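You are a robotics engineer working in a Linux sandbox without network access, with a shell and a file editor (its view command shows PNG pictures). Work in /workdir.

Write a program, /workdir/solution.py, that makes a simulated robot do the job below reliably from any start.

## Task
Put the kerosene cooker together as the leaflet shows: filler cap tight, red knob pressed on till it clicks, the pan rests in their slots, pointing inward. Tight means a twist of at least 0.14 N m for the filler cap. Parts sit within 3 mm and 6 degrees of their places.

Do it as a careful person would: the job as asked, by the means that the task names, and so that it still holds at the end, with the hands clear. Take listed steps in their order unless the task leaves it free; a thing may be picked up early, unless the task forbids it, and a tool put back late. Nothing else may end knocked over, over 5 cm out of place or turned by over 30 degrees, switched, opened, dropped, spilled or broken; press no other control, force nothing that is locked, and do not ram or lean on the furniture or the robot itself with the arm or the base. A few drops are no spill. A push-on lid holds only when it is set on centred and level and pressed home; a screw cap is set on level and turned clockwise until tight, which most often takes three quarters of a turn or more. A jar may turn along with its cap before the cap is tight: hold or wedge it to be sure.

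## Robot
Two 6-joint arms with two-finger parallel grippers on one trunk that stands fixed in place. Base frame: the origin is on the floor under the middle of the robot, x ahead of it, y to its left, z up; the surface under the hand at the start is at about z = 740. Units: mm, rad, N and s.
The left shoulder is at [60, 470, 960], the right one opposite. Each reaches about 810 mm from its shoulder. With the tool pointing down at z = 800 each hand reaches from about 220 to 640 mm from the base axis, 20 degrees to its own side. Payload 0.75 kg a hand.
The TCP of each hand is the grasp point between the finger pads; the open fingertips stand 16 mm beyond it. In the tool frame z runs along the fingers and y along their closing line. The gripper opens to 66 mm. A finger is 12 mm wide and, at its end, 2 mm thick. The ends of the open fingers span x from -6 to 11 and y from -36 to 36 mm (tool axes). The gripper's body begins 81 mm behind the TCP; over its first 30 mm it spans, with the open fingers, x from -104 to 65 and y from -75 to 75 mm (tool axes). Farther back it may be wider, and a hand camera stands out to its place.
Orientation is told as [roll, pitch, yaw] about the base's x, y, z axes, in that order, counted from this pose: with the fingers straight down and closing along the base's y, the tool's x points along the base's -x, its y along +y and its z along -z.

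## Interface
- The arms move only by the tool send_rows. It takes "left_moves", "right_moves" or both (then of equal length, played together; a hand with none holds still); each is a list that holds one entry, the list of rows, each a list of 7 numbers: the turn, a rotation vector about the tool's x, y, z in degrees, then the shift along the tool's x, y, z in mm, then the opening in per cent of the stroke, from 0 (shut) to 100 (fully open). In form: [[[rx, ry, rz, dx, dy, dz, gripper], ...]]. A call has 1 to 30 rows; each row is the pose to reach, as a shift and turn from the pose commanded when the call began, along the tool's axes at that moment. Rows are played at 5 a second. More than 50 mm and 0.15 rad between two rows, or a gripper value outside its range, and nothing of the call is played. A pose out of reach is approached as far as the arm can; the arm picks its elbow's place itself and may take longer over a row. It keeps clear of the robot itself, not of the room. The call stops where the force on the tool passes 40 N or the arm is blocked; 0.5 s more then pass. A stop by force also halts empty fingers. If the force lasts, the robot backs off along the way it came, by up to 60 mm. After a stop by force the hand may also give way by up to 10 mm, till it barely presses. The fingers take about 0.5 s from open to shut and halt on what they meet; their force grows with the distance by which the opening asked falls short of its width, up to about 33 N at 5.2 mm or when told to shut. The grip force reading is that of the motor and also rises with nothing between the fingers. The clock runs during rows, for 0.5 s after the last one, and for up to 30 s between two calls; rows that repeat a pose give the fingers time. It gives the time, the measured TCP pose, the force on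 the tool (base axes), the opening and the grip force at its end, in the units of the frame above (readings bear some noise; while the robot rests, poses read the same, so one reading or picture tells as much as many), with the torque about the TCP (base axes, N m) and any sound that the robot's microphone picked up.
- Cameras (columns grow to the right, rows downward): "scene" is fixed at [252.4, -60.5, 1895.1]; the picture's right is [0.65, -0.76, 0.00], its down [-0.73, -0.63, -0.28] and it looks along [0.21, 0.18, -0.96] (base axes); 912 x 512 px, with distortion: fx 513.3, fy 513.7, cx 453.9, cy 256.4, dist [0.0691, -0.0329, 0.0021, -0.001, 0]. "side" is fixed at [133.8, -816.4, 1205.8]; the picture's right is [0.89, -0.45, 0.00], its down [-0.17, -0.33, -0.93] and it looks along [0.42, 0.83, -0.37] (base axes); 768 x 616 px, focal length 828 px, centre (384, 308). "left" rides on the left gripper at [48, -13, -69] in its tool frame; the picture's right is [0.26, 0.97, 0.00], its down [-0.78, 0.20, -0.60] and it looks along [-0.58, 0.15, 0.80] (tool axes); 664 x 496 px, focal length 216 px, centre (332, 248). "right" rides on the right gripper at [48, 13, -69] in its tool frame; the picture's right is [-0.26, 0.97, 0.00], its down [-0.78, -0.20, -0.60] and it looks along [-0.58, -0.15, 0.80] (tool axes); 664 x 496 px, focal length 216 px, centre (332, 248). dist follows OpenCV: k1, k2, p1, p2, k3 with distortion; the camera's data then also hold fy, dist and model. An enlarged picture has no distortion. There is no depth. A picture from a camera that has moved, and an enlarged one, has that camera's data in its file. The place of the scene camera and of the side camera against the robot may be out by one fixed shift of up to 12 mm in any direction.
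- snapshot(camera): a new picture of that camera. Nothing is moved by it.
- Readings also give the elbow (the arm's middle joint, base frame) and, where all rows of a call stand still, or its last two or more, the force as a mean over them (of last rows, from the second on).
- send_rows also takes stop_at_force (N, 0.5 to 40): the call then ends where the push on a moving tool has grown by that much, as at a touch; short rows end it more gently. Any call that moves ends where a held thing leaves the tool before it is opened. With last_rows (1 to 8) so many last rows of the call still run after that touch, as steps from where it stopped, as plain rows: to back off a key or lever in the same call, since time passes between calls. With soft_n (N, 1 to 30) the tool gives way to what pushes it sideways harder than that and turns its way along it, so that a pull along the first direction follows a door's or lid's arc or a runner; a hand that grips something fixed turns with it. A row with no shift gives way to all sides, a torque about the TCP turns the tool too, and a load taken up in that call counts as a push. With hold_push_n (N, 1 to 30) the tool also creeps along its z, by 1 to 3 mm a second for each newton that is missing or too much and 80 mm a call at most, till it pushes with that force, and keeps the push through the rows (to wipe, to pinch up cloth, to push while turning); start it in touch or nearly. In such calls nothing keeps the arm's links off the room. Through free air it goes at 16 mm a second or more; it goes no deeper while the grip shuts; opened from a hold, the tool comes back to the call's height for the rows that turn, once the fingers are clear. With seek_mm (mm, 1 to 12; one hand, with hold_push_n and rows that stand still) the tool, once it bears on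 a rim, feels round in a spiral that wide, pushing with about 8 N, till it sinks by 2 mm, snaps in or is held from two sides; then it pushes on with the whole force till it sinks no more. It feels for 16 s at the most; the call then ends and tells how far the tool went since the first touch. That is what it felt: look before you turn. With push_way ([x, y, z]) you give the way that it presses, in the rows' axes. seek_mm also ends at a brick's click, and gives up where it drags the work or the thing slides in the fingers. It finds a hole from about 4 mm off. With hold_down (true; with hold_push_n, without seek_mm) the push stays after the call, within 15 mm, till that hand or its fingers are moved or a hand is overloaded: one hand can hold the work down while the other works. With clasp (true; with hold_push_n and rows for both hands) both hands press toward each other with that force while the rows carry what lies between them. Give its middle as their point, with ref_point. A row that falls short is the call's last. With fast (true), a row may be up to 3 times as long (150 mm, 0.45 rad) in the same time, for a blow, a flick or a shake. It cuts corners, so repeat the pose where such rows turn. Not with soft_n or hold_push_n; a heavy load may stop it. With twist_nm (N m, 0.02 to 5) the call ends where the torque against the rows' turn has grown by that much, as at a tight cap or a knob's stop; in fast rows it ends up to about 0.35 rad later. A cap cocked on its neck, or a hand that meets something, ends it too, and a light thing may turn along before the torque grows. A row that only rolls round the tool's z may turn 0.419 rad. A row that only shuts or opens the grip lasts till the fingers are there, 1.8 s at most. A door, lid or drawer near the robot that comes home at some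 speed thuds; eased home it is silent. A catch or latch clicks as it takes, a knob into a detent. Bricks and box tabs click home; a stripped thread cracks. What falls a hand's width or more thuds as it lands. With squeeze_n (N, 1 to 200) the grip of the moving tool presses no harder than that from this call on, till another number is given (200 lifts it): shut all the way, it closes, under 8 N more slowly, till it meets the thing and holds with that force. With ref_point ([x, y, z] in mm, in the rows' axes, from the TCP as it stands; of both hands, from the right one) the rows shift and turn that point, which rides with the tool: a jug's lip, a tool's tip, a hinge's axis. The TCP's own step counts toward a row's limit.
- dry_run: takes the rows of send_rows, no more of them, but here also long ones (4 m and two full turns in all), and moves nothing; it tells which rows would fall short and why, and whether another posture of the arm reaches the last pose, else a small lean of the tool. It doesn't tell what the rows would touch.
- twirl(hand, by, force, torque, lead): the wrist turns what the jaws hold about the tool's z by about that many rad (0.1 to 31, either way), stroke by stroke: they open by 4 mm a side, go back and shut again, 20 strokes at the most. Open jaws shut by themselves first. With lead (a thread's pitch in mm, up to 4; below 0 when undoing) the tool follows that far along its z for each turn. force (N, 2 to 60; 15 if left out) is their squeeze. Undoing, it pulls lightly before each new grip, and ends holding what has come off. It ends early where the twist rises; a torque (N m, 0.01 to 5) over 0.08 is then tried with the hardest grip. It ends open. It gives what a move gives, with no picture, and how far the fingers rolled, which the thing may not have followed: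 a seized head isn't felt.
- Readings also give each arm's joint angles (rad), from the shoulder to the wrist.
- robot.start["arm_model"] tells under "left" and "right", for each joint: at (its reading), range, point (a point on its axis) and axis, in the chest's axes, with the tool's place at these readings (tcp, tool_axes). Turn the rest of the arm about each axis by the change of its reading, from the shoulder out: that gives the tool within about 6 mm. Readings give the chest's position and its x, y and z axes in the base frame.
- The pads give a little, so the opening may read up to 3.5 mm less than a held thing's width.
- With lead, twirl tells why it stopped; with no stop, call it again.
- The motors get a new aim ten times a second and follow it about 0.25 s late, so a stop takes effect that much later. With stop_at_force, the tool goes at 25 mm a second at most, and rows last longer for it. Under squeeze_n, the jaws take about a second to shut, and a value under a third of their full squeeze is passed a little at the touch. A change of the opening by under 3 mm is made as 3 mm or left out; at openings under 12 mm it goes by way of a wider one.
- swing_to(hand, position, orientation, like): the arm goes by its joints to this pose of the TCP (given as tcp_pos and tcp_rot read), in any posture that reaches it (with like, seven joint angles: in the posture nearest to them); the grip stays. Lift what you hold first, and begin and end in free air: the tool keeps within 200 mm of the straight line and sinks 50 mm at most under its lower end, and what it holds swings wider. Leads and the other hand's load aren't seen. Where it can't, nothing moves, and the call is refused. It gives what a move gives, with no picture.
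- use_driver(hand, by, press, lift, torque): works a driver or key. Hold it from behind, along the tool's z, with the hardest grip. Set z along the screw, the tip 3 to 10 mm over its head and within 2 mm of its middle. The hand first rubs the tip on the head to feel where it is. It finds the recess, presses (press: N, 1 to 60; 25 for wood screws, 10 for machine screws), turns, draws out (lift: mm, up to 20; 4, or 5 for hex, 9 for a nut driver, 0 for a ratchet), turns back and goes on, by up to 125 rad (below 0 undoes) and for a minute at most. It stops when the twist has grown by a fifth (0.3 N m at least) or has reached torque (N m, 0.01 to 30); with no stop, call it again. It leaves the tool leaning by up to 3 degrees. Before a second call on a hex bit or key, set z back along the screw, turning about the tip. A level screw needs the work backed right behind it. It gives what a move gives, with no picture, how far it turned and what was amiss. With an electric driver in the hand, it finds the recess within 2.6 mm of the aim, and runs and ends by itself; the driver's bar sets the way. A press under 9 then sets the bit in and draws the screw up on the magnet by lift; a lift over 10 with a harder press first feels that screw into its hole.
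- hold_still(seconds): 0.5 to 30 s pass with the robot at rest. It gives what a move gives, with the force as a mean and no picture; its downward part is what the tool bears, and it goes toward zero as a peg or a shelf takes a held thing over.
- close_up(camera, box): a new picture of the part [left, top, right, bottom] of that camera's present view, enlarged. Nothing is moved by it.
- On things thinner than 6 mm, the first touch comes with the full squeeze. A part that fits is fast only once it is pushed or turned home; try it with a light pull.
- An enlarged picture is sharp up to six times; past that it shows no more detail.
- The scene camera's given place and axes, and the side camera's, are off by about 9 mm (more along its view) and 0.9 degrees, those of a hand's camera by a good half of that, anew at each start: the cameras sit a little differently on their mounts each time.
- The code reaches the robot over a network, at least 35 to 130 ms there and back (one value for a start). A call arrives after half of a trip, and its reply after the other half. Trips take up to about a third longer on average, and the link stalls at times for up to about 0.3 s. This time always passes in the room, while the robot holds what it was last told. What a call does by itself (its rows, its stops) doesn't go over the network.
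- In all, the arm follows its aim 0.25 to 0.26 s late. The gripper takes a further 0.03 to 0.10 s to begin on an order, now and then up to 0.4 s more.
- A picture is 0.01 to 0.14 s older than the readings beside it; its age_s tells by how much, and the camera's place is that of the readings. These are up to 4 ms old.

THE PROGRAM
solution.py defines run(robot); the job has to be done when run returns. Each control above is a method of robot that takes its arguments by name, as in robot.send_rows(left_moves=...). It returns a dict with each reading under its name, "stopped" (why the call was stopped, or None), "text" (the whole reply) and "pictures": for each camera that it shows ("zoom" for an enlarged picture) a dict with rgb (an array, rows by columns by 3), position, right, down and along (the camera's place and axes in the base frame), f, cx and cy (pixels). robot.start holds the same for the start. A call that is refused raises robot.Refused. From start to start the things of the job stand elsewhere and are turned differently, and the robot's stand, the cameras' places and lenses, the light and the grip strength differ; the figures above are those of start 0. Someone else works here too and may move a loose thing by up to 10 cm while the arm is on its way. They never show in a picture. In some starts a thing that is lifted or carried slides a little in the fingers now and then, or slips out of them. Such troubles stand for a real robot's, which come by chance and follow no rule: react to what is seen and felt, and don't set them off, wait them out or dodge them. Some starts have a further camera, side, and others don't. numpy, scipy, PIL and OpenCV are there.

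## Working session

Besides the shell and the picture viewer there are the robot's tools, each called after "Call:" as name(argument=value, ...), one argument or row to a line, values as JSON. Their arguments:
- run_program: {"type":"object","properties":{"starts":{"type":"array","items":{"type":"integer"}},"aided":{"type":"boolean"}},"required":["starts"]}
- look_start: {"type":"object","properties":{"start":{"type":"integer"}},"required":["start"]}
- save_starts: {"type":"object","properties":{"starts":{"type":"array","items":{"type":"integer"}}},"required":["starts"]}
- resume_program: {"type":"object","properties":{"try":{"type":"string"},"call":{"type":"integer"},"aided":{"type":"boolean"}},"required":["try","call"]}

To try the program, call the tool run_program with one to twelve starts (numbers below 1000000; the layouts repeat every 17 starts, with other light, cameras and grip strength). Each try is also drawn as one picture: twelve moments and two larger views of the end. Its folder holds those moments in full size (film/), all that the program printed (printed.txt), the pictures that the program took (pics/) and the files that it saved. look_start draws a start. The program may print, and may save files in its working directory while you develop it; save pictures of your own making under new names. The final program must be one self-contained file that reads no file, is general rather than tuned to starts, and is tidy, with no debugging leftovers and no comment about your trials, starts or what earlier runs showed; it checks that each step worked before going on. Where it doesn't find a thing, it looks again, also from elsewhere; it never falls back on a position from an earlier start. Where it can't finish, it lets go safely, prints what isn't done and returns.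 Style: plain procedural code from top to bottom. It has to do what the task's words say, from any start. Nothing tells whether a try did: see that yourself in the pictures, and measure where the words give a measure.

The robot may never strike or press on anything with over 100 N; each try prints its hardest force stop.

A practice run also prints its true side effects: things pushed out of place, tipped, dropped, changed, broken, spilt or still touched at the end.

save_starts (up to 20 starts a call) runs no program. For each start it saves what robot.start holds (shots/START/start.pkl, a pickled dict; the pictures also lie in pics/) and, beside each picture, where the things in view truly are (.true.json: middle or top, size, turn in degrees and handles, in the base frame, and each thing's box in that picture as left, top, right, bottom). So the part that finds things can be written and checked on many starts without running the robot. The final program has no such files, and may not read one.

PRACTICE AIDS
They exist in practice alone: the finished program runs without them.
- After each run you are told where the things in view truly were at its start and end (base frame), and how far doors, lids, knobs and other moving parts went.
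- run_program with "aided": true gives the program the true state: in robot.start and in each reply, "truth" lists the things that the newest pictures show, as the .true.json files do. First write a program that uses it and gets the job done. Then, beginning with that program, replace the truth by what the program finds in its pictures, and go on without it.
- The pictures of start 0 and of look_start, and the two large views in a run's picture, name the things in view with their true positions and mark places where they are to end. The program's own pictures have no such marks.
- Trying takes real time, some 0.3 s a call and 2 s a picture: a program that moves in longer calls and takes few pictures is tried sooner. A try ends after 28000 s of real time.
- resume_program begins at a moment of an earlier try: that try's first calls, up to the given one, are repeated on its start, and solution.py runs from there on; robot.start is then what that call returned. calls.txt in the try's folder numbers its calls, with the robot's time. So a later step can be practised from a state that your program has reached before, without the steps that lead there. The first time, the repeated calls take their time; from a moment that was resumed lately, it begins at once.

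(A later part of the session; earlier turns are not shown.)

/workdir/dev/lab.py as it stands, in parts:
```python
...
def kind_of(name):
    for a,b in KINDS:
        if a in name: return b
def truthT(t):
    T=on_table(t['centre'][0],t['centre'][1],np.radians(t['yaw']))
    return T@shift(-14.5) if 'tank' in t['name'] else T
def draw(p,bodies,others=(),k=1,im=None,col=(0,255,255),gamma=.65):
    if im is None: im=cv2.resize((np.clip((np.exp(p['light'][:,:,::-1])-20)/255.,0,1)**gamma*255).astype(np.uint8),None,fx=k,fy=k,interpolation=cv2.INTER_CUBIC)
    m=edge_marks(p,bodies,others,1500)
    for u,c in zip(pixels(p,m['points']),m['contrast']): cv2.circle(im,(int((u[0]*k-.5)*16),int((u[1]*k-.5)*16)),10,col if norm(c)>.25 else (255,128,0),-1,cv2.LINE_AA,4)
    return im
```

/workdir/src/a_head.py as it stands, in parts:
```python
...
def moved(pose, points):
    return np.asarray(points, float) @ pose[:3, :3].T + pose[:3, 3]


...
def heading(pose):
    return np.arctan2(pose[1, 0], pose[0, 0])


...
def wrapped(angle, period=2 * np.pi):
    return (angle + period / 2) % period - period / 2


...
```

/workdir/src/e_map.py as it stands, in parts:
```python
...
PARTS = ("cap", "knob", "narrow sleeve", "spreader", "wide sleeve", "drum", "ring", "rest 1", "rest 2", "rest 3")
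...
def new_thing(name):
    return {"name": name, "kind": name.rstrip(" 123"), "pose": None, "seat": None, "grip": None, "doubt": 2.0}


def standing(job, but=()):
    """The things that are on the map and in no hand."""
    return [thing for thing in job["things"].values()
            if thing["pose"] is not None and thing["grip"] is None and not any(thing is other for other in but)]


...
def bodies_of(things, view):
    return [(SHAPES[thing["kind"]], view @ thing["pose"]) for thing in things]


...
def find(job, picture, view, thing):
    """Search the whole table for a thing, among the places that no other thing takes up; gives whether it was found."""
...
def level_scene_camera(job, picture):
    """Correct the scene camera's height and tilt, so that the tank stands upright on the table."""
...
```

```bash
cd /workdir; ls runs/011_start0; cat >> dev/lab.py <<'E'
def truth_of(s):
    t=json.load(open(glob.glob(f'/workdir/shots/{s%17}/pics/*scene.true.json')[0])); t=t if isinstance(t,list) else t['things']
    return [(kind_of(x['name']),truthT(x)) for x in t if abs(x['centre'][1])<640 and kind_of(x['name']) and 'leaflet' not in x['name']]
def loadmosaic(d):
    m=pickle.load(open(d+'/mosaic.pkl','rb')); m['light']=np.log(cv2.imread(d+'/mosaic.png')[:,:,::-1].astype(np.float32)+20); m['blurred']={}; return m
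E
cat > tmp/b1.py <<'E'
exec(open('/workdir/dev/lab.py').read())
import builtins
for s in map(int,sys.argv[1:]):
    p=loadmosaic(f'/workdir/runs/011_start{s}'); t=time.time(); L=[]
    print=lambda *a: L.append(a)
    job={'things':{n:new_thing(n) for n in ('tank',)+PARTS},'scene':inv(p['pose'])}
    for n in ('tank','ring','drum','wide sleeve','narrow sleeve','spreader','cap','knob','rest 1','rest 2','rest 3'):
        ok=find(job,p,job['scene'],job['things'][n])
        if n=='tank' and ok: level_scene_camera(job,p)
    print=builtins.print
    tr=truth_of(s); A=[];B=[];Y=[]
    for th in standing(job):
        c=moved(th['pose'],(0,0,0)); k,T=min([x for x in tr if x[0]==th['kind']],key=lambda x:norm(x[1][:2,3]-c[:2])); A.append(c[:2]); B.append(T[:2,3]); Y.append(np.degrees(wrapped(heading(th['pose'])-heading(T),2*np.pi/3 if k=='ring' else 2*np.pi)) if k in('tank','ring','rest') else 0)
    M,inl=cv2.estimateAffinePartial2D(np.array(A),np.array(B),ransacReprojThreshold=4); e=norm(np.array(A)@M[:,:2].T+M[:,2]-B,axis=1)
    print(s,'%.1fs'%(time.time()-t),'scale %.4f'%norm(M[:,0]),'off',np.mean(np.array(A)-B,0),'err',e.round(1),'yaw',np.round(Y)[np.array(Y)!=0])
    print('   ',' '.join('%s%s'%(a[:3],sorted(map(float,b))[::-1][:1]+[min(map(float,b),default=0)]) for a,b in L))
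    im=draw(p,bodies_of(standing(job),job['scene'])); cv2.imwrite(f'/workdir/tmp/ov{s}.png',im)
E
python3 tmp/b1.py 0 1 2 3 4 5 6 7 8 9 10 11
```

```text
calls.txt
film
film.png
log.pkl
mosaic.pkl
mosaic.png
pics
printed.txt
solution.py
0 20.1s scale 0.9159 off [109.45  85.1 ] err [  0.  673.3 216.4 251.6   0. ] yaw [ 70. -58.]
    tan[0.42, 0.13] rin[0.45, 0.13] dru[0.4, 0.14] wid[0.37, 0.17] nar[0.41, 0.2] spr[0.68, 0.29] cap[0.53, 0.09] kno[0.5, 0.25] res[0.54, 0.27] res[0.51, 0.2] res[0.42, 0.2]
1 16.2s scale 1.0014 off [36.81 61.6 ] err [  1.1   0.8 674.9   0.1   0.4   0.9   0.3   0.4   0.1   0.3] yaw [-1. -1.  0. -0.]
    tan[0.68, 0.14] rin[0.65, 0.22] dru[0.63, 0.13] wid[0.55, 0.16] nar[0.57, 0.17] spr[0.6, 0.21] cap[0.48, 0.18] kno[0.51, 0.0] res[0.64, 0.27] res[0.51, 0.0] res[0.33, 0.0]
2 12.5s scale 1.0036 off [24.68 -3.01] err [  1.2   0.5 228.1   0.6   0.3   0.7   0.4 329.4   0.5   0.2] yaw [-0. -0. 28. -0. -0.]
    tan[0.64, 0.12] rin[0.69, 0.14] dru[0.38, 0.18] wid[0.5, 0.12] nar[0.6, 0.16] spr[0.65, 0.2] cap[0.62, 0.1] kno[1.0, 0.2] res[1.0, 0.26] res[0.66, 0.27] res[0.66, 0.25]
3 16.9s scale 0.9894 off [ 9.92 57.96] err [  1.6 484.8   2.    0.6   0.6   0.2   1.8   1.  152.4] yaw [  1.   2. -30.]
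    tan[0.41, 0.13] rin[0.58, 0.13] dru[0.48, 0.14] wid[0.53, 0.15] nar[0.58, 0.22] spr[0.9, 0.16] cap[0.75, 0.1] kno[0.45, 0.15] res[0.67, 0.31] res[0.46, 0.24] res[0.36, 0.17]
4 20.0s scale 1.0148 off [5.99 0.58] err [  1.1   1.6   0.6   1.    1.8 102.6   0.9] yaw [152.   1.]
    tan[0.36, 0.11] rin[0.4, 0.14] dru[0.37, 0.14] wid[0.47, 0.16] nar[0.46, 0.13] spr[0.53, 0.26] cap[0.57, 0.26] kno[0.53, 0.31] res[0.59, 0.27] res[0.57, 0.24] res[0.4, 0.23]
5 15.5s scale 1.0016 off [-0.23 69.78] err [  1.1   0.5 747.8   0.3   0.6   0.5   0.2   0.4   0.2] yaw [1. 1. 1. 1.]
    tan[0.58, 0.1] rin[0.73, 0.16] dru[0.43, 0.16] wid[0.55, 0.19] nar[0.61, 0.19] spr[0.48, 0.24] cap[0.58, 0.02] kno[0.47, 0.0] res[0.74, 0.0] res[0.81, 0.0] res[0.41, 0.0]
6 17.6s scale 1.0028 off [ 13.66 -54.52] err [  1.    0.3   0.7   1.8   0.7   2.4   1.3   2.1 310.2] yaw [  1.   0.   1. 177.]
    tan[0.13, 0.13] rin[0.48, 0.15] dru[0.45, 0.15] wid[0.56, 0.18] nar[0.57, 0.18] spr[0.48, 0.07] cap[0.71, 0.0] kno[0.43, 0.27] res[0.61, 0.26] res[0.56, 0.35] res[0.63, 0.35]
7 15.9s scale 1.0029 off [6.81 4.88] err [0.9 0.2 0.9 0.4 0.7 1.  1.5 0.3 0.8 0.1] yaw [ 0.  0.  1. -0.]
    tan[0.53, 0.1] rin[0.73, 0.14] dru[0.45, 0.09] wid[0.49, 0.12] nar[0.6, 0.18] spr[0.61, 0.0] cap[0.65, 0.0] kno[0.51, 0.0] res[0.68, 0.0] res[0.65, 0.0] res[0.38, 0.0]
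8 15.4s scale 1.0017 off [-7.43  0.89] err [1.7 0.1 0.6 0.4 0.5 0.8 0.9 0.6 0.6 0.7 1.1] yaw [-0. -1.  1. -0. -1.]
    tan[0.46, 0.14] rin[0.69, 0.13] dru[0.57, 0.13] wid[0.51, 0.11] nar[0.51, 0.15] spr[0.7, 0.01] cap[0.78, 0.02] kno[0.49, 0.0] res[0.83, 0.0] res[0.62, 0.0] res[0.52, 0.0]
9 18.5s scale 1.0011 off [14.98 -0.9 ] err [  1.5 227.8   0.1   0.5   0.2   0.4   1.7   0.3   0.6   0.2 231.1] yaw [  -0.   -1.   -2.   -1. -146.]
    tan[0.65, 0.11] rin[0.65, 0.12] dru[0.53, 0.12] wid[0.55, 0.07] nar[0.66, 0.14] spr[0.67, 0.0] cap[1.0, 0.0] kno[0.6, 0.0] res[0.77, 0.43] res[0.79, 0.0] res[0.62, 0.0]
10 17.4s scale 1.0029 off [ -1.9 -12.7] err [1.3 0.5 0.6 0.8 0.5 0.5 0.7 0.2 0.6 0.7 0.9] yaw [ 1. -0.  1.  0.  2.]
    tan[0.63, 0.1] rin[0.72, 0.11] dru[0.52, 0.1] wid[0.48, 0.17] nar[0.55, 0.1] spr[0.68, 0.2] cap[0.74, 0.06] kno[0.53, 0.0] res[0.81, 0.0] res[0.68, 0.0] res[0.68, 0.0]
11 21.0s scale 0.9800 off [-35.74  79.79] err [640.8   1.    0.7   0.7   0.3 183.6   0.6] yaw [ 0. 40.  0.]
    tan[0.31, 0.14] rin[0.43, 0.18] dru[0.84, 0.15] wid[0.73, 0.17] nar[0.74, 0.17] spr[0.36, 0.24] cap[0.44, 0.23] kno[0.46, 0.29] res[0.73, 0.33] res[0.5, 0.34] res[0.84, 0.34]
```

```bash
cd /workdir && ls -la . src dev tmp | head -120 && wc src/*.py
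```

```text
.:
total 80
drwxr-xr-x 10 agent agent  4096 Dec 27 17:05 .
drwxr-xr-x 22 root  root   4096 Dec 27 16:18 ..
drwxr-xr-x  2 agent agent  4096 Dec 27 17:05 __pycache__
drwxr-xr-x  2 agent agent  4096 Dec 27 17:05 dev
drwxr-xr-x  2 agent agent  4096 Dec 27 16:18 pics
drwxr-xr-x 27 agent agent  4096 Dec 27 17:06 runs
drwxr-xr-x 19 agent agent  4096 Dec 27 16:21 shots
-rw-r--r--  1 agent agent 36324 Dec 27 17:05 solution.py
drwxr-xr-x  2 agent agent  4096 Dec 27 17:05 src
drwxr-xr-x  3 agent agent  4096 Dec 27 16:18 start0
drwxr-xr-x  2 agent agent  4096 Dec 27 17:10 tmp

dev:
total 48
drwxr-xr-x  2 agent agent 4096 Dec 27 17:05 .
drwxr-xr-x 10 agent agent 4096 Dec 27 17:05 ..
-rw-r--r--  1 agent agent 2832 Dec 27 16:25 base0.py
-rwxr-xr-x  1 agent agent  178 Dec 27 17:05 build.sh
-rw-r--r--  1 agent agent 1507 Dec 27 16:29 bundle.py
-rw-r--r--  1 agent agent 2114 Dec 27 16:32 kin0.py
-rw-r--r--  1 agent agent 2036 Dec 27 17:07 lab.py
-rw-r--r--  1 agent agent  809 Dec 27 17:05 logger.py
-rw-r--r--  1 agent agent 3458 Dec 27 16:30 shapes0.py
-rw-r--r--  1 agent agent 7624 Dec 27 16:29 vis0.py
-rw-r--r--  1 agent agent  686 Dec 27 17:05 x1.py

src:
total 48
drwxr-xr-x  2 agent agent  4096 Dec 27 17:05 .
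drwxr-xr-x 10 agent agent  4096 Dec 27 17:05 ..
-rw-r--r--  1 agent agent  2261 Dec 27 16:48 a_head.py
-rw-r--r--  1 agent agent  6100 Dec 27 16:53 b_shapes.py
-rw-r--r--  1 agent agent 10925 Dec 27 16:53 c_vision.py
-rw-r--r--  1 agent agent  7747 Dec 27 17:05 d_arm.py
-rw-r--r--  1 agent agent  7796 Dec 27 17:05 e_map.py

tmp:
total 35020
drwxr-xr-x  2 agent agent    4096 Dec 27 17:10 .
drwxr-xr-x 10 agent agent    4096 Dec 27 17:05 ..
-rw-r--r--  1 agent agent    1785 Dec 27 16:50 X.pkl
-rw-r--r--  1 agent agent     354 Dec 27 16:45 a1.py
-rw-r--r--  1 agent agent     318 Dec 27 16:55 a10.py
-rw-r--r--  1 agent agent     801 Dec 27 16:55 a11.py
-rw-r--r--  1 agent agent    1235 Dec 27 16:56 a12.py
-rw-r--r--  1 agent agent     586 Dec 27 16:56 a13.py
-rw-r--r--  1 agent agent    1420 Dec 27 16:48 a2.py
-rw-r--r--  1 agent agent    3434 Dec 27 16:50 a3.py
-rw-r--r--  1 agent agent     760 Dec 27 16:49 a4.py
-rw-r--r--  1 agent agent    1884 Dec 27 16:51 a5.py
-rw-r--r--  1 agent agent    2383 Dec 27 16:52 a6.py
-rw-r--r--  1 agent agent    1175 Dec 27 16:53 a7.py
-rw-r--r--  1 agent agent    1876 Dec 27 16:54 a8.py
-rw-r--r--  1 agent agent     748 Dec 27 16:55 a9.py
-rw-r--r--  1 agent agent    1371 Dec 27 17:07 b1.py
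-rw-r--r--  1 agent agent       1 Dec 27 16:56 box.py
-rw-r--r--  1 agent agent  110379 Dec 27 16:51 err.pkl
-rw-r--r--  1 agent agent  110745 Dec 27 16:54 err2.pkl
-rw-r--r--  1 agent agent    1881 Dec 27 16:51 finger.pkl
-rw-r--r--  1 agent agent 2725823 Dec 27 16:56 m.png
-rw-r--r--  1 agent agent     614 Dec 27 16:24 mont.py
-rw-r--r--  1 agent agent    1029 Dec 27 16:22 ov.py
-rw-r--r--  1 agent agent 2955699 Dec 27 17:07 ov0.png
-rw-r--r--  1 agent agent 3454974 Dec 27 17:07 ov1.png
-rw-r--r--  1 agent agent 2690559 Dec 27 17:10 ov10.png
-rw-r--r--  1 agent agent 3041935 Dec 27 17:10 ov11.png
-rw-r--r--  1 agent agent 2172059 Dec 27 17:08 ov2.png
-rw-r--r--  1 agent agent 2009875 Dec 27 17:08 ov3.png
-rw-r--r--  1 agent agent 2991317 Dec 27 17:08 ov4.png
-rw-r--r--  1 agent agent 1942397 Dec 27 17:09 ov5.png
-rw-r--r--  1 agent agent 2864430 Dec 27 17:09 ov6.png
-rw-r--r--  1 agent agent 3013804 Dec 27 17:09 ov7.png
-rw-r--r--  1 agent agent 2670154 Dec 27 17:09 ov8.png
-rw-r--r--  1 agent agent 2953830 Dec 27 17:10 ov9.png
-rw-r--r--  1 agent agent     577 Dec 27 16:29 t1.py
-rw-r--r--  1 agent agent    1023 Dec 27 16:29 t2.py
-rw-r--r--  1 agent agent    1754 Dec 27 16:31 t3.py
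-rw-r--r--  1 agent agent     718 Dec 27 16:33 t4.py
-rw-r--r--  1 agent agent     527 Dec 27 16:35 t5.py
-rw-r--r--  1 agent agent    4253 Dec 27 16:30 tank.pkl
-rw-r--r--  1 agent agent    4329 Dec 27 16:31 tank2.pkl
   80   296  2261 src/a_head.py
  106   820  6100 src/b_shapes.py
  203  1434 10925 src/c_vision.py
  168  1024  7747 src/d_arm.py
  140   989  7796 src/e_map.py
  697  4563 34829 total
```

```bash
cd /workdir && cat src/a_head.py src/b_shapes.py src/c_vision.py
```

```text
"""Assemble the kerosene cooker: filler cap, knob, sleeves, spreader, drum, top ring and pan rests.

Every thing is known by its shape. Fitting those shapes to the scene camera's picture gives a map of the
table; fitting them to a hand camera's picture tells where that hand truly is and how it holds a part.
Lengths are in mm, angles in rad unless a name says degrees, poses are 4 x 4 matrices.
"""
import cv2
import numpy as np
from numpy.linalg import inv, norm
from scipy.ndimage import gaussian_filter1d
from scipy.spatial import ConvexHull
from scipy.spatial.transform import Rotation

TABLE = 740.0
UP = np.array([0.0, 0.0, 1.0])
HANDS = ("left", "right")
RANDOM = np.random.default_rng(0)


# ---------------------------------------------------------------- poses

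def rotation(vector):
    return Rotation.from_rotvec(vector).as_matrix()


def frame(turn=np.eye(3), place=(0, 0, 0)):
    pose = np.eye(4)
    pose[:3, :3], pose[:3, 3] = turn, place
    return pose


def shift(x=0.0, y=0.0, z=0.0):
    return frame(place=(x, y, z))


def spin(angle, axis=UP):
    return frame(rotation(angle * np.asarray(axis, float)))


def pose_of(step):
    """The pose, or stack of poses, for steps of six numbers: rotation vector, then shift."""
    step = np.asarray(step, float)
    pose = np.zeros(step.shape[:-1] + (4, 4))
    pose[..., :3, :3], pose[..., :3, 3], pose[..., 3, 3] = rotation(step[..., :3]), step[..., 3:], 1
    return pose


def step_of(pose):
    return np.r_[Rotation.from_matrix(pose[:3, :3]).as_rotvec(), pose[:3, 3]]


def moved(pose, points):
    return np.asarray(points, float) @ pose[:3, :3].T + pose[:3, 3]


def unit(vectors):
    return vectors / (norm(vectors, axis=-1, keepdims=True) + 1e-12)


def heading(pose):
    return np.arctan2(pose[1, 0], pose[0, 0])


def lean(pose):
    return np.arccos(np.clip(pose[2, 2], -1, 1))


def wrapped(angle, period=2 * np.pi):
    return (angle + period / 2) % period - period / 2


def on_table(x, y, yaw=0.0):
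    return shift(x, y, TABLE) @ spin(yaw)


def spread(degrees, mm):
    """A covariance for steps, from the standard deviations of turn and shift (one or three each)."""
    return np.diag(np.r_[np.radians(degrees) * np.ones(3), np.asarray(mm) * np.ones(3)] ** 2 + 1e-10)


# ---------------------------------------------------------------- shapes

WHITE, GREEN, BRASS, RED = (1, 1, 1), (0.32, 0.53, 0.43), (0.68, 0.52, 0.24), (0.75, 0.25, 0.24)
GREY, DULL, BLACK, SHADOW = (0.52, 0.51, 0.5), (0.35, 0.35, 0.35), (0.25, 0.25, 0.25), (0.15, 0.15, 0.15)
UNKNOWN = (np.nan, np.nan, np.nan)


def shaded(colour, facing_up):
    return np.log(np.multiply.outer(0.82 + 0.18 * np.asarray(facing_up), colour) + 0.1)


def lathe(profile, colours, at=(0, 0), smooth=()):
    """A round solid from (radius, height) points, anticlockwise; the rims listed in smooth show no edge."""
    profile, bands, tints, points, tangents = np.array(profile, float), [], [], [], []
    for i, ((r0, z0), (r1, z1)) in enumerate(zip(profile, profile[1:])):
        bands.append([*at, r0, z0, r1, z1 + 0.01 * (z0 == z1)])
        colour = colours[i] if isinstance(colours, list) else colours
        tints.append(shaded(colour, (r0 - r1) / np.hypot(r1 - r0, z1 - z0)))
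        if r0 > 0 and i not in smooth:
            a = np.arange(0, 2 * np.pi, 1 / r0)
            points.append(np.c_[at[0] + r0 * np.cos(a), at[1] + r0 * np.sin(a), z0 + 0 * a])
            tangents.append(np.c_[-np.sin(a), np.cos(a), 0 * a])
    return {"bands": bands, "band tints": tints, "points": points, "tangents": tangents}


def block(corners, colour, edged=True):
    """A convex solid round the corners; one that is not edged only hides what lies behind it."""
    hull = ConvexHull(corners)
    points, tangents = [], []
    for i, others in enumerate(hull.neighbors):
        for j in others:
            if edged and i < j and hull.equations[i, :3] @ hull.equations[j, :3] < 0.9:
                a, b = hull.points[np.intersect1d(hull.simplices[i], hull.simplices[j])]
                part = np.arange(0.8, norm(b - a) - 0.5)[:, None]
                points.append(a + part * unit(b - a))
                tangents.append(0 * part + unit(b - a))
    planes = np.unique(hull.equations.round(5), axis=0)
    return {"blocks": [(planes, shaded(colour, planes[:, 2]))], "points": points, "tangents": tangents, "corners": [hull.points]}


def slab(outline, y0, y1, colour, degrees=0, edged=True):
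    corners = [(x, y, z) for x, z in outline for y in (y0, y1)]
    return block(moved(spin(np.radians(degrees)), corners), colour, edged)


def oblong(x0, x1, z0, z1):
    return [(x0, z0), (x1, z0), (x1, z1), (x0, z1)]


def shape_of(*solids):
    shape = {key: [item for solid in solids for item in solid.get(key, [])]
             for key in ("bands", "band tints", "blocks", "points", "tangents", "corners")}
    shape["bands"], shape["band tints"] = np.reshape(shape["bands"], (-1, 6)), np.array(shape["band tints"])
    shape["points"], shape["tangents"] = np.vstack(shape["points"]), np.vstack(shape["tangents"])
    shape["corners"] = np.vstack(shape["corners"] + [shape["points"][::4]])
    shape["middle"] = (shape["corners"].min(0) + shape["corners"].max(0)) / 2
    shape["size"] = norm(shape["corners"] - shape["middle"], axis=1).max() + 2
    return shape


def tube(outer, inner, height, outside, inside):
    """An open tube; what shows through it lies in its shadow."""
    profile = [(inner, 0), (outer, 0), (outer, height), (inner + 0.6, height), (inner, height - 2), (inner, 0.5), (0, 0.5)]
    return shape_of(lathe(profile, [inside, outside, GREY, inside, inside, SHADOW], smooth=(0, 4)))


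def finger(side):
    """A finger as the hand camera sees it, in the tool's frame when shut: the blade, and the knuckle behind it."""
    blade = [(7.5, 0.17, 16), (7.5, 1.7, 16), (-2.37, 0.17, 16), (-2.37, 1.7, 16),
             (18, 3.93, -34), (18, 22.2, -34), (-23.1, 5.13, -50), (-23.1, 28.7, -50)]
    knuckle = [(17, -31), (27, -37), (31, -44), (30, -54), (24, -82), (-20, -82), (-24, -49)]
    return shape_of(block(np.multiply(blade, (1, side, 1)), BLACK), slab(knuckle, 3 * side, 28 * side, BLACK, edged=False))


POSTS, SLOTS = (90, 210, 330), (30, 150, 270)
NECK, PIN = (0, -87.5), (135.2, 0)
SHAPES = {
    "tank": shape_of(
        lathe([(0, 0), (115, 0), (115, 34), (117, 37.7), (110.6, 42.5), (103.4, 45), (0, 45)], GREEN, smooth=(2, 4, 5)),
        lathe([(0, 71), (52, 71), (52, 83), (50.7, 83), (49, 79), (49, 75), (0, 75)], [DULL, DULL, GREY, DULL, DULL, (0.42, 0.41, 0.41)],
              smooth=(4,)),
        lathe([(25.3, 75), (25.3, 80), (23.8, 83), (22.1, 83), (22.1, 75)], [DULL, GREY, GREY, DULL], smooth=(1,)),
        lathe([(16.4, 75), (16.4, 83), (13, 87), (0, 87)], [SHADOW, GREY, GREY]),
        lathe([(12.9, 45), (12.9, 76.6), (10.3, 79), (9, 79), (0, 79)], [DULL, GREY, DULL, BLACK], NECK),
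        lathe([(3, 58), (3, 69), (1.9, 71), (0, 71)], GREY, PIN, smooth=(1,)),
        slab(oblong(20, 146, 54, 58), -8.8, 8.8, GREY),
        *[slab(oblong(88.4, 101.8, 45, 161), -8.8, 8.8, BLACK, a) for a in POSTS],
        *[slab([(95, 161), (101.8, 161), (101.8, 174.5), (99.5, 174.5), (95, 168)], -8.8, 8.8, BLACK, a) for a in POSTS]),
    "cap": shape_of(lathe([(0, 0), (17, 0), (17, 16.5), (15.7, 18), (0, 18)], BRASS, smooth=(2,))),
    "knob": shape_of(lathe([(0, 0), (9.1, 0), (9.8, 3), (11, 15.4), (10.6, 20), (8.3, 22), (0, 22)], RED, smooth=(2, 3, 4))),
    "narrow sleeve": tube(20, 17.5, 75, GREY, BLACK),
    "spreader": shape_of(lathe([(0, 0), (15, 0), (16.1, 3), (16.1, 7), (21, 7), (21, 9), (6, 11), (6, 21), (7, 21), (7, 23),
                                (6, 24), (0, 24)], BRASS, smooth=(2, 9))),
    "wide sleeve": tube(29, 26.6, 70, GREY, DULL),
    "drum": tube(48, 45.3, 80, UNKNOWN, GREY),
    "ring": shape_of(
        lathe([(46, 0), (94, 0), (94, 18), (91, 18), (91, 4), (49, 4), (49, 11), (46, 11), (46, 0)],
              [BLACK, BLACK, BLACK, SHADOW, BLACK, SHADOW, BLACK, BLACK]),
        *[slab(oblong(48.2, 91, 4, 12.8), 7.2 * side, 9 * side, BLACK, a) for a in SLOTS for side in (-1, 1)]),
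    "rest": shape_of(
        slab([(-9, 1.4), (-7.6, 0), (29.6, 0), (31, 1.4), (31, 31), (27, 35), (-9, 35)], -5, 5, GREY),
        slab([(-9, 18.3), (-31, 29), (-31, 35), (-9, 35)], -5, 5, GREY)),
}
FINGERS = {side: finger(side) for side in (-1, 1)}


# ---------------------------------------------------------------- fitting shapes to pictures
# A body is a pair of shape and pose; in this section poses are told in the camera's frame.

def picture_of(data):
    axes = np.array([data["right"], data["down"], data["along"]], float).T
    return {"light": np.log(data["rgb"].astype(np.float32) + 20), "blurred": {}, "f": data["f"],
            "centre": np.array([data["cx"], data["cy"]], float),
            "pose": frame(Rotation.from_matrix(axes).as_matrix(), data["position"])}


def pixels(picture, points):
    return picture["centre"] + picture["f"] * points[..., :2] / np.maximum(points[..., 2:], 1)


def in_view(picture, spots, margin=3):
    size = picture["light"].shape[1::-1]
    return ((spots > margin) & (spots < np.subtract(size, margin))).all(-1)


def sample(picture, spots, halvings=0):
    """The picture's log colours at a table of spots, from a copy that is halved in size so many times."""
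    if halvings not in picture["blurred"]:
        image = picture["light"]
        for _ in range(halvings):
            image = cv2.pyrDown(image)
        picture["blurred"][halvings] = image
    spots = ((spots - 0.5) / 2 ** halvings).astype(np.float32)
    return cv2.remap(picture["blurred"][halvings], spots, None, cv2.INTER_LINEAR, borderMode=cv2.BORDER_REPLICATE)


def band_hits(bands, eye, rays):
    x, y, (r0, z0, r1, z1) = eye[0] - bands[:, 0], eye[1] - bands[:, 1], bands[:, 2:].T
    dx, dy, dz = rays.T[:, :, None]
    slope = (r1 - r0) / (z1 - z0)
    radius = r0 + slope * (eye[2] - z0)
    a, b = dx ** 2 + dy ** 2 - (slope * dz) ** 2, x * dx + y * dy - radius * slope * dz
    root = np.sqrt(b * b - a * (x * x + y * y - radius ** 2))
    far = np.stack([-b - root, -b + root]) / a
    part = (eye[2] + far * dz - z0) / (z1 - z0)
    return np.where((far > 0) & (part >= 0) & (part <= 1), far, np.inf).min(0)


@np.errstate(all="ignore")
def cast(bodies, rays):
    """How far each ray from the camera gets, and the log colour that it meets."""
    reach, tints = np.full(len(rays), np.inf), np.tile(shaded(WHITE, 1), (len(rays), 1))
    for shape, pose in bodies:
        middle = moved(pose, shape["middle"])
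        near = np.flatnonzero(middle @ middle - np.maximum(rays @ middle, 0) ** 2 < shape["size"] ** 2)
        if not len(near):
            continue
        eye, local, hits = inv(pose)[:3, 3], rays[near] @ pose[:3, :3], []
        if len(shape["bands"]):
            far = band_hits(shape["bands"], eye, local)
            hits.append((far.min(1), shape["band tints"][far.argmin(1)]))
        for planes, faces in shape["blocks"]:
            rate = local @ planes[:, :3].T
            far = -(planes[:, :3] @ eye + planes[:, 3]) / rate
            entry, leave = np.where(rate < 0, far, -np.inf), np.where(rate > 0, far, np.inf).min(1)
            far = entry.max(1)
            hits.append((np.where((far < leave) & (far > 0), far, np.inf), faces[entry.argmax(1)]))
        for far, tint in hits:
            first = far < reach[near]
            reach[near[first]], tints[near[first]] = far[first], tint[first]
    return reach, tints


def outline(shape, eye):
    """Points a millimetre apart on the shape's edges and on the flanks of its round solids, with their tangents."""
    points, tangents = [shape["points"]], [shape["tangents"]]
    for x, y, r0, z0, r1, z1 in shape["bands"]:
        if z1 - z0 > 1:
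            slope = (r1 - r0) / (z1 - z0)
            cosine = (r0 + slope * (eye[2] - z0)) / (np.hypot(eye[0] - x, eye[1] - y) + 1e-6)
            for side in (-1, 1) if abs(cosine) < 1 else ():
                a = np.arctan2(eye[1] - y, eye[0] - x) + side * np.arccos(cosine)
                way = unit(np.array([slope * np.cos(a), slope * np.sin(a), 1]))
                part = np.arange(0.5, np.hypot(r1 - r0, z1 - z0))[:, None]
                points.append((x + r0 * np.cos(a), y + r0 * np.sin(a), z0) + part * way)
                tangents.append(0 * part + way)
    return np.vstack(points), np.vstack(tangents)


def edge_marks(picture, bodies, others, count):
    """About count visible spots on the bodies' edges, each with its normal and the colours due on both sides."""
    points, tangents, owners = [], [], []
    for number, (shape, pose) in enumerate(bodies):
        local, ways = outline(shape, inv(pose)[:3, 3])
        points.append(moved(pose, local))
        tangents.append(ways @ pose[:3, :3].T)
        owners.append(np.full(len(local), number))
    points, tangents, owners = np.vstack(points), np.vstack(tangents), np.concatenate(owners)
    spots = pixels(picture, points)
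    along = pixels(picture, points + tangents) - spots
    length = np.cumsum(norm(along, axis=1) * (in_view(picture, spots) & (points[:, 2] > 10)))
    pitch = max(length[-1] / count / 2, 2)
    keep = np.flatnonzero(np.diff(length // pitch, prepend=0))
    points, owners, normals = points[keep], owners[keep], unit(along[keep])[:, ::-1] * (-1, 1)
    aside = np.c_[normals, np.zeros(len(keep))] * points[:, 2:] / picture["f"]
    rays = np.vstack([points + 0.08 * unit(aside), points - 0.08 * unit(aside), points + 1.2 * aside, points - 1.2 * aside])
    reach, tints = cast(list(bodies) + list(others), unit(rays))
    reach, tints = reach.reshape(4, -1), tints.reshape(4, -1, 3)
    seen = reach[:2].max(0) > norm(points, axis=1) - 0.8
    return {"points": points[seen], "normals": normals[seen], "aside": aside[seen], "owners": owners[seen],
            "tints": tints[2:, seen], "contrast": np.nan_to_num(tints[2] - tints[3])[seen], "pitch": pitch}


def likeness(contrast, due):
    """How well colour steps found (any table by mark by 3) match the steps due, from below 0 to 1."""
    size = norm(due, axis=1)
    plain = size < 0.3
    forward = np.einsum("...ij,ij->...i", contrast, unit(due))
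    total = np.sqrt(np.einsum("...j,...j->...", contrast, contrast))
    match = np.clip((1.6 * forward - 0.6 * total) / np.maximum(0.5 * size, 0.12), -0.3, 1)
    return np.where(plain, 0.4 * np.minimum(total / 0.2, 1), match)


def rate_poses(picture, marks, changes, halvings):
    """For a stack of changes of pose, how well the marks then lie on the picture's edges."""
    sides = []
    for side in (1, -1):
        points = marks["points"] + side * 1.2 * 2 ** halvings * marks["aside"]
        points = points @ changes[:, :3, :3].transpose(0, 2, 1) + changes[:, None, :3, 3]
        sides.append(sample(picture, pixels(picture, points), halvings))
    return likeness(sides[0] - sides[1], marks["contrast"]).mean(1)


def mark_slopes(picture, marks, pivot):
    """Pixels that each mark moves along its normal for a step about the pivot."""
    points, normals = marks["points"], marks["normals"]
    push = np.c_[normals, -(normals * points[:, :2]).sum(1) / points[:, 2]] * picture["f"] / points[:, 2:]
    push = push @ pivot[:3, :3]
    return np.c_[np.cross(moved(inv(pivot), points), push), push]


def nearest_edges(picture, marks, window):
    """The offset in pixels from each mark to a fitting edge within the window, and how much to trust it."""
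    offsets = np.arange(-window - 3, window + 3.1, 0.5)
    normals = marks["normals"][:, None]
    line = pixels(picture, marks["points"])[:, None] + offsets[:, None] * normals
    light = np.mean([sample(picture, line + k * normals[..., ::-1] * (1, -1)) for k in (-1, 0, 1)], 0)
    slope = gaussian_filter1d(light, 1.4, axis=1, order=1)[:, 5:-5].transpose(1, 0, 2) * 5
    offsets, size = offsets[6:-6], norm(slope, axis=2)
    peak = (size[1:-1] > size[:-2]) & (size[1:-1] >= size[2:])
    worth = likeness(slope[1:-1], marks["contrast"]) * peak
    best, each = (worth * np.exp(-(offsets[:, None] / window) ** 2)).argmax(0), np.arange(len(normals))
    before, at, after = size[best, each], size[best + 1, each], size[best + 2, each]
    fine = np.clip((before - after) / np.minimum(before - 2 * at + after, -1e-6), -1, 1) / 4
    return offsets[best] + fine, np.maximum(worth[best, each], 0)


def placed(bodies, change):
    return [(shape, change @ pose) for shape, pose in bodies]


def search(picture, bodies, others, pivot, prior):
    """The likeliest step about the pivot, by a swarm of guesses that narrows from coarse to fine."""
    marks = edge_marks(picture, bodies, others, 160)
    if len(marks["points"]) < 12:
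        return np.zeros(6)
    slopes = mark_slopes(picture, marks, pivot)
    metric, weight = slopes.T @ slopes / len(slopes), inv(prior)
    doubt = np.sqrt(np.trace(metric @ prior))
    swarm = RANDOM.multivariate_normal(np.zeros(6), 1.5 * prior, int(np.clip(120 * doubt, 200, 4000)), method="eigh")
    coarsest = int(np.clip(np.log2(doubt / 3 + 1), 0, 3))
    for halvings in [coarsest] + [level for level in range(coarsest, -1, -1) for _ in range(2)]:
        marks_near = rate_poses(picture, marks, pivot @ pose_of(swarm) @ inv(pivot), halvings)
        order = np.argsort(0.002 * ((swarm @ weight) * swarm).sum(1) - marks_near)
        best = swarm[order[:40]]
        jitter = inv(4 * weight + metric / 0.5 / 4 ** halvings)
        swarm = np.vstack([best, np.repeat(best, 10, 0) + RANDOM.multivariate_normal(np.zeros(6), jitter, 400, method="eigh")])
    return swarm[0]


def fit(picture, bodies, others, pivot, prior, step=None):
    """Move the bodies as one, by a step about the pivot with the given covariance, onto the picture's edges.

    Gives the step, the change of pose, the information gained, and for each body the share of its edges that was
    found and their length in pixels.
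    """
    step = search(picture, bodies, others, pivot, prior) if step is None else step
    weight = inv(prior)
    gained, share, length = np.zeros((6, 6)), np.zeros(len(bodies)), np.zeros(len(bodies))
    for window in (6, 4, 2.5, 2):
        marks = edge_marks(picture, placed(bodies, pivot @ pose_of(step) @ inv(pivot)), others, 500)
        if len(marks["points"]) < 8:
            break
        offsets, trust = nearest_edges(picture, marks, window)
        slopes, extra = mark_slopes(picture, marks, pivot @ pose_of(step)), np.zeros(6)
        for _ in range(6):
            misses = offsets - slopes @ extra
            weights = trust / (1 + (4 * misses / window) ** 2) ** 2 * min(1, marks["pitch"] / 4)
            gained = slopes.T @ (slopes * weights[:, None])
            extra = np.linalg.solve(gained + weight, slopes.T @ (weights * offsets) - weight @ step)
        step = step_of(pose_of(step) @ pose_of(extra))
        due = likeness(marks["contrast"], marks["contrast"]).clip(0.4)
        length = np.bincount(marks["owners"], due, len(bodies))
        share = np.bincount(marks["owners"], trust * (abs(misses) < 1), len(bodies)) / (length + 1e-6)
        length = length * marks["pitch"]
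    return {"step": step, "change": pivot @ pose_of(step) @ inv(pivot), "gained": gained, "share": share, "length": length,
            "score": share @ length / (length.sum() + 1e-6)}
```

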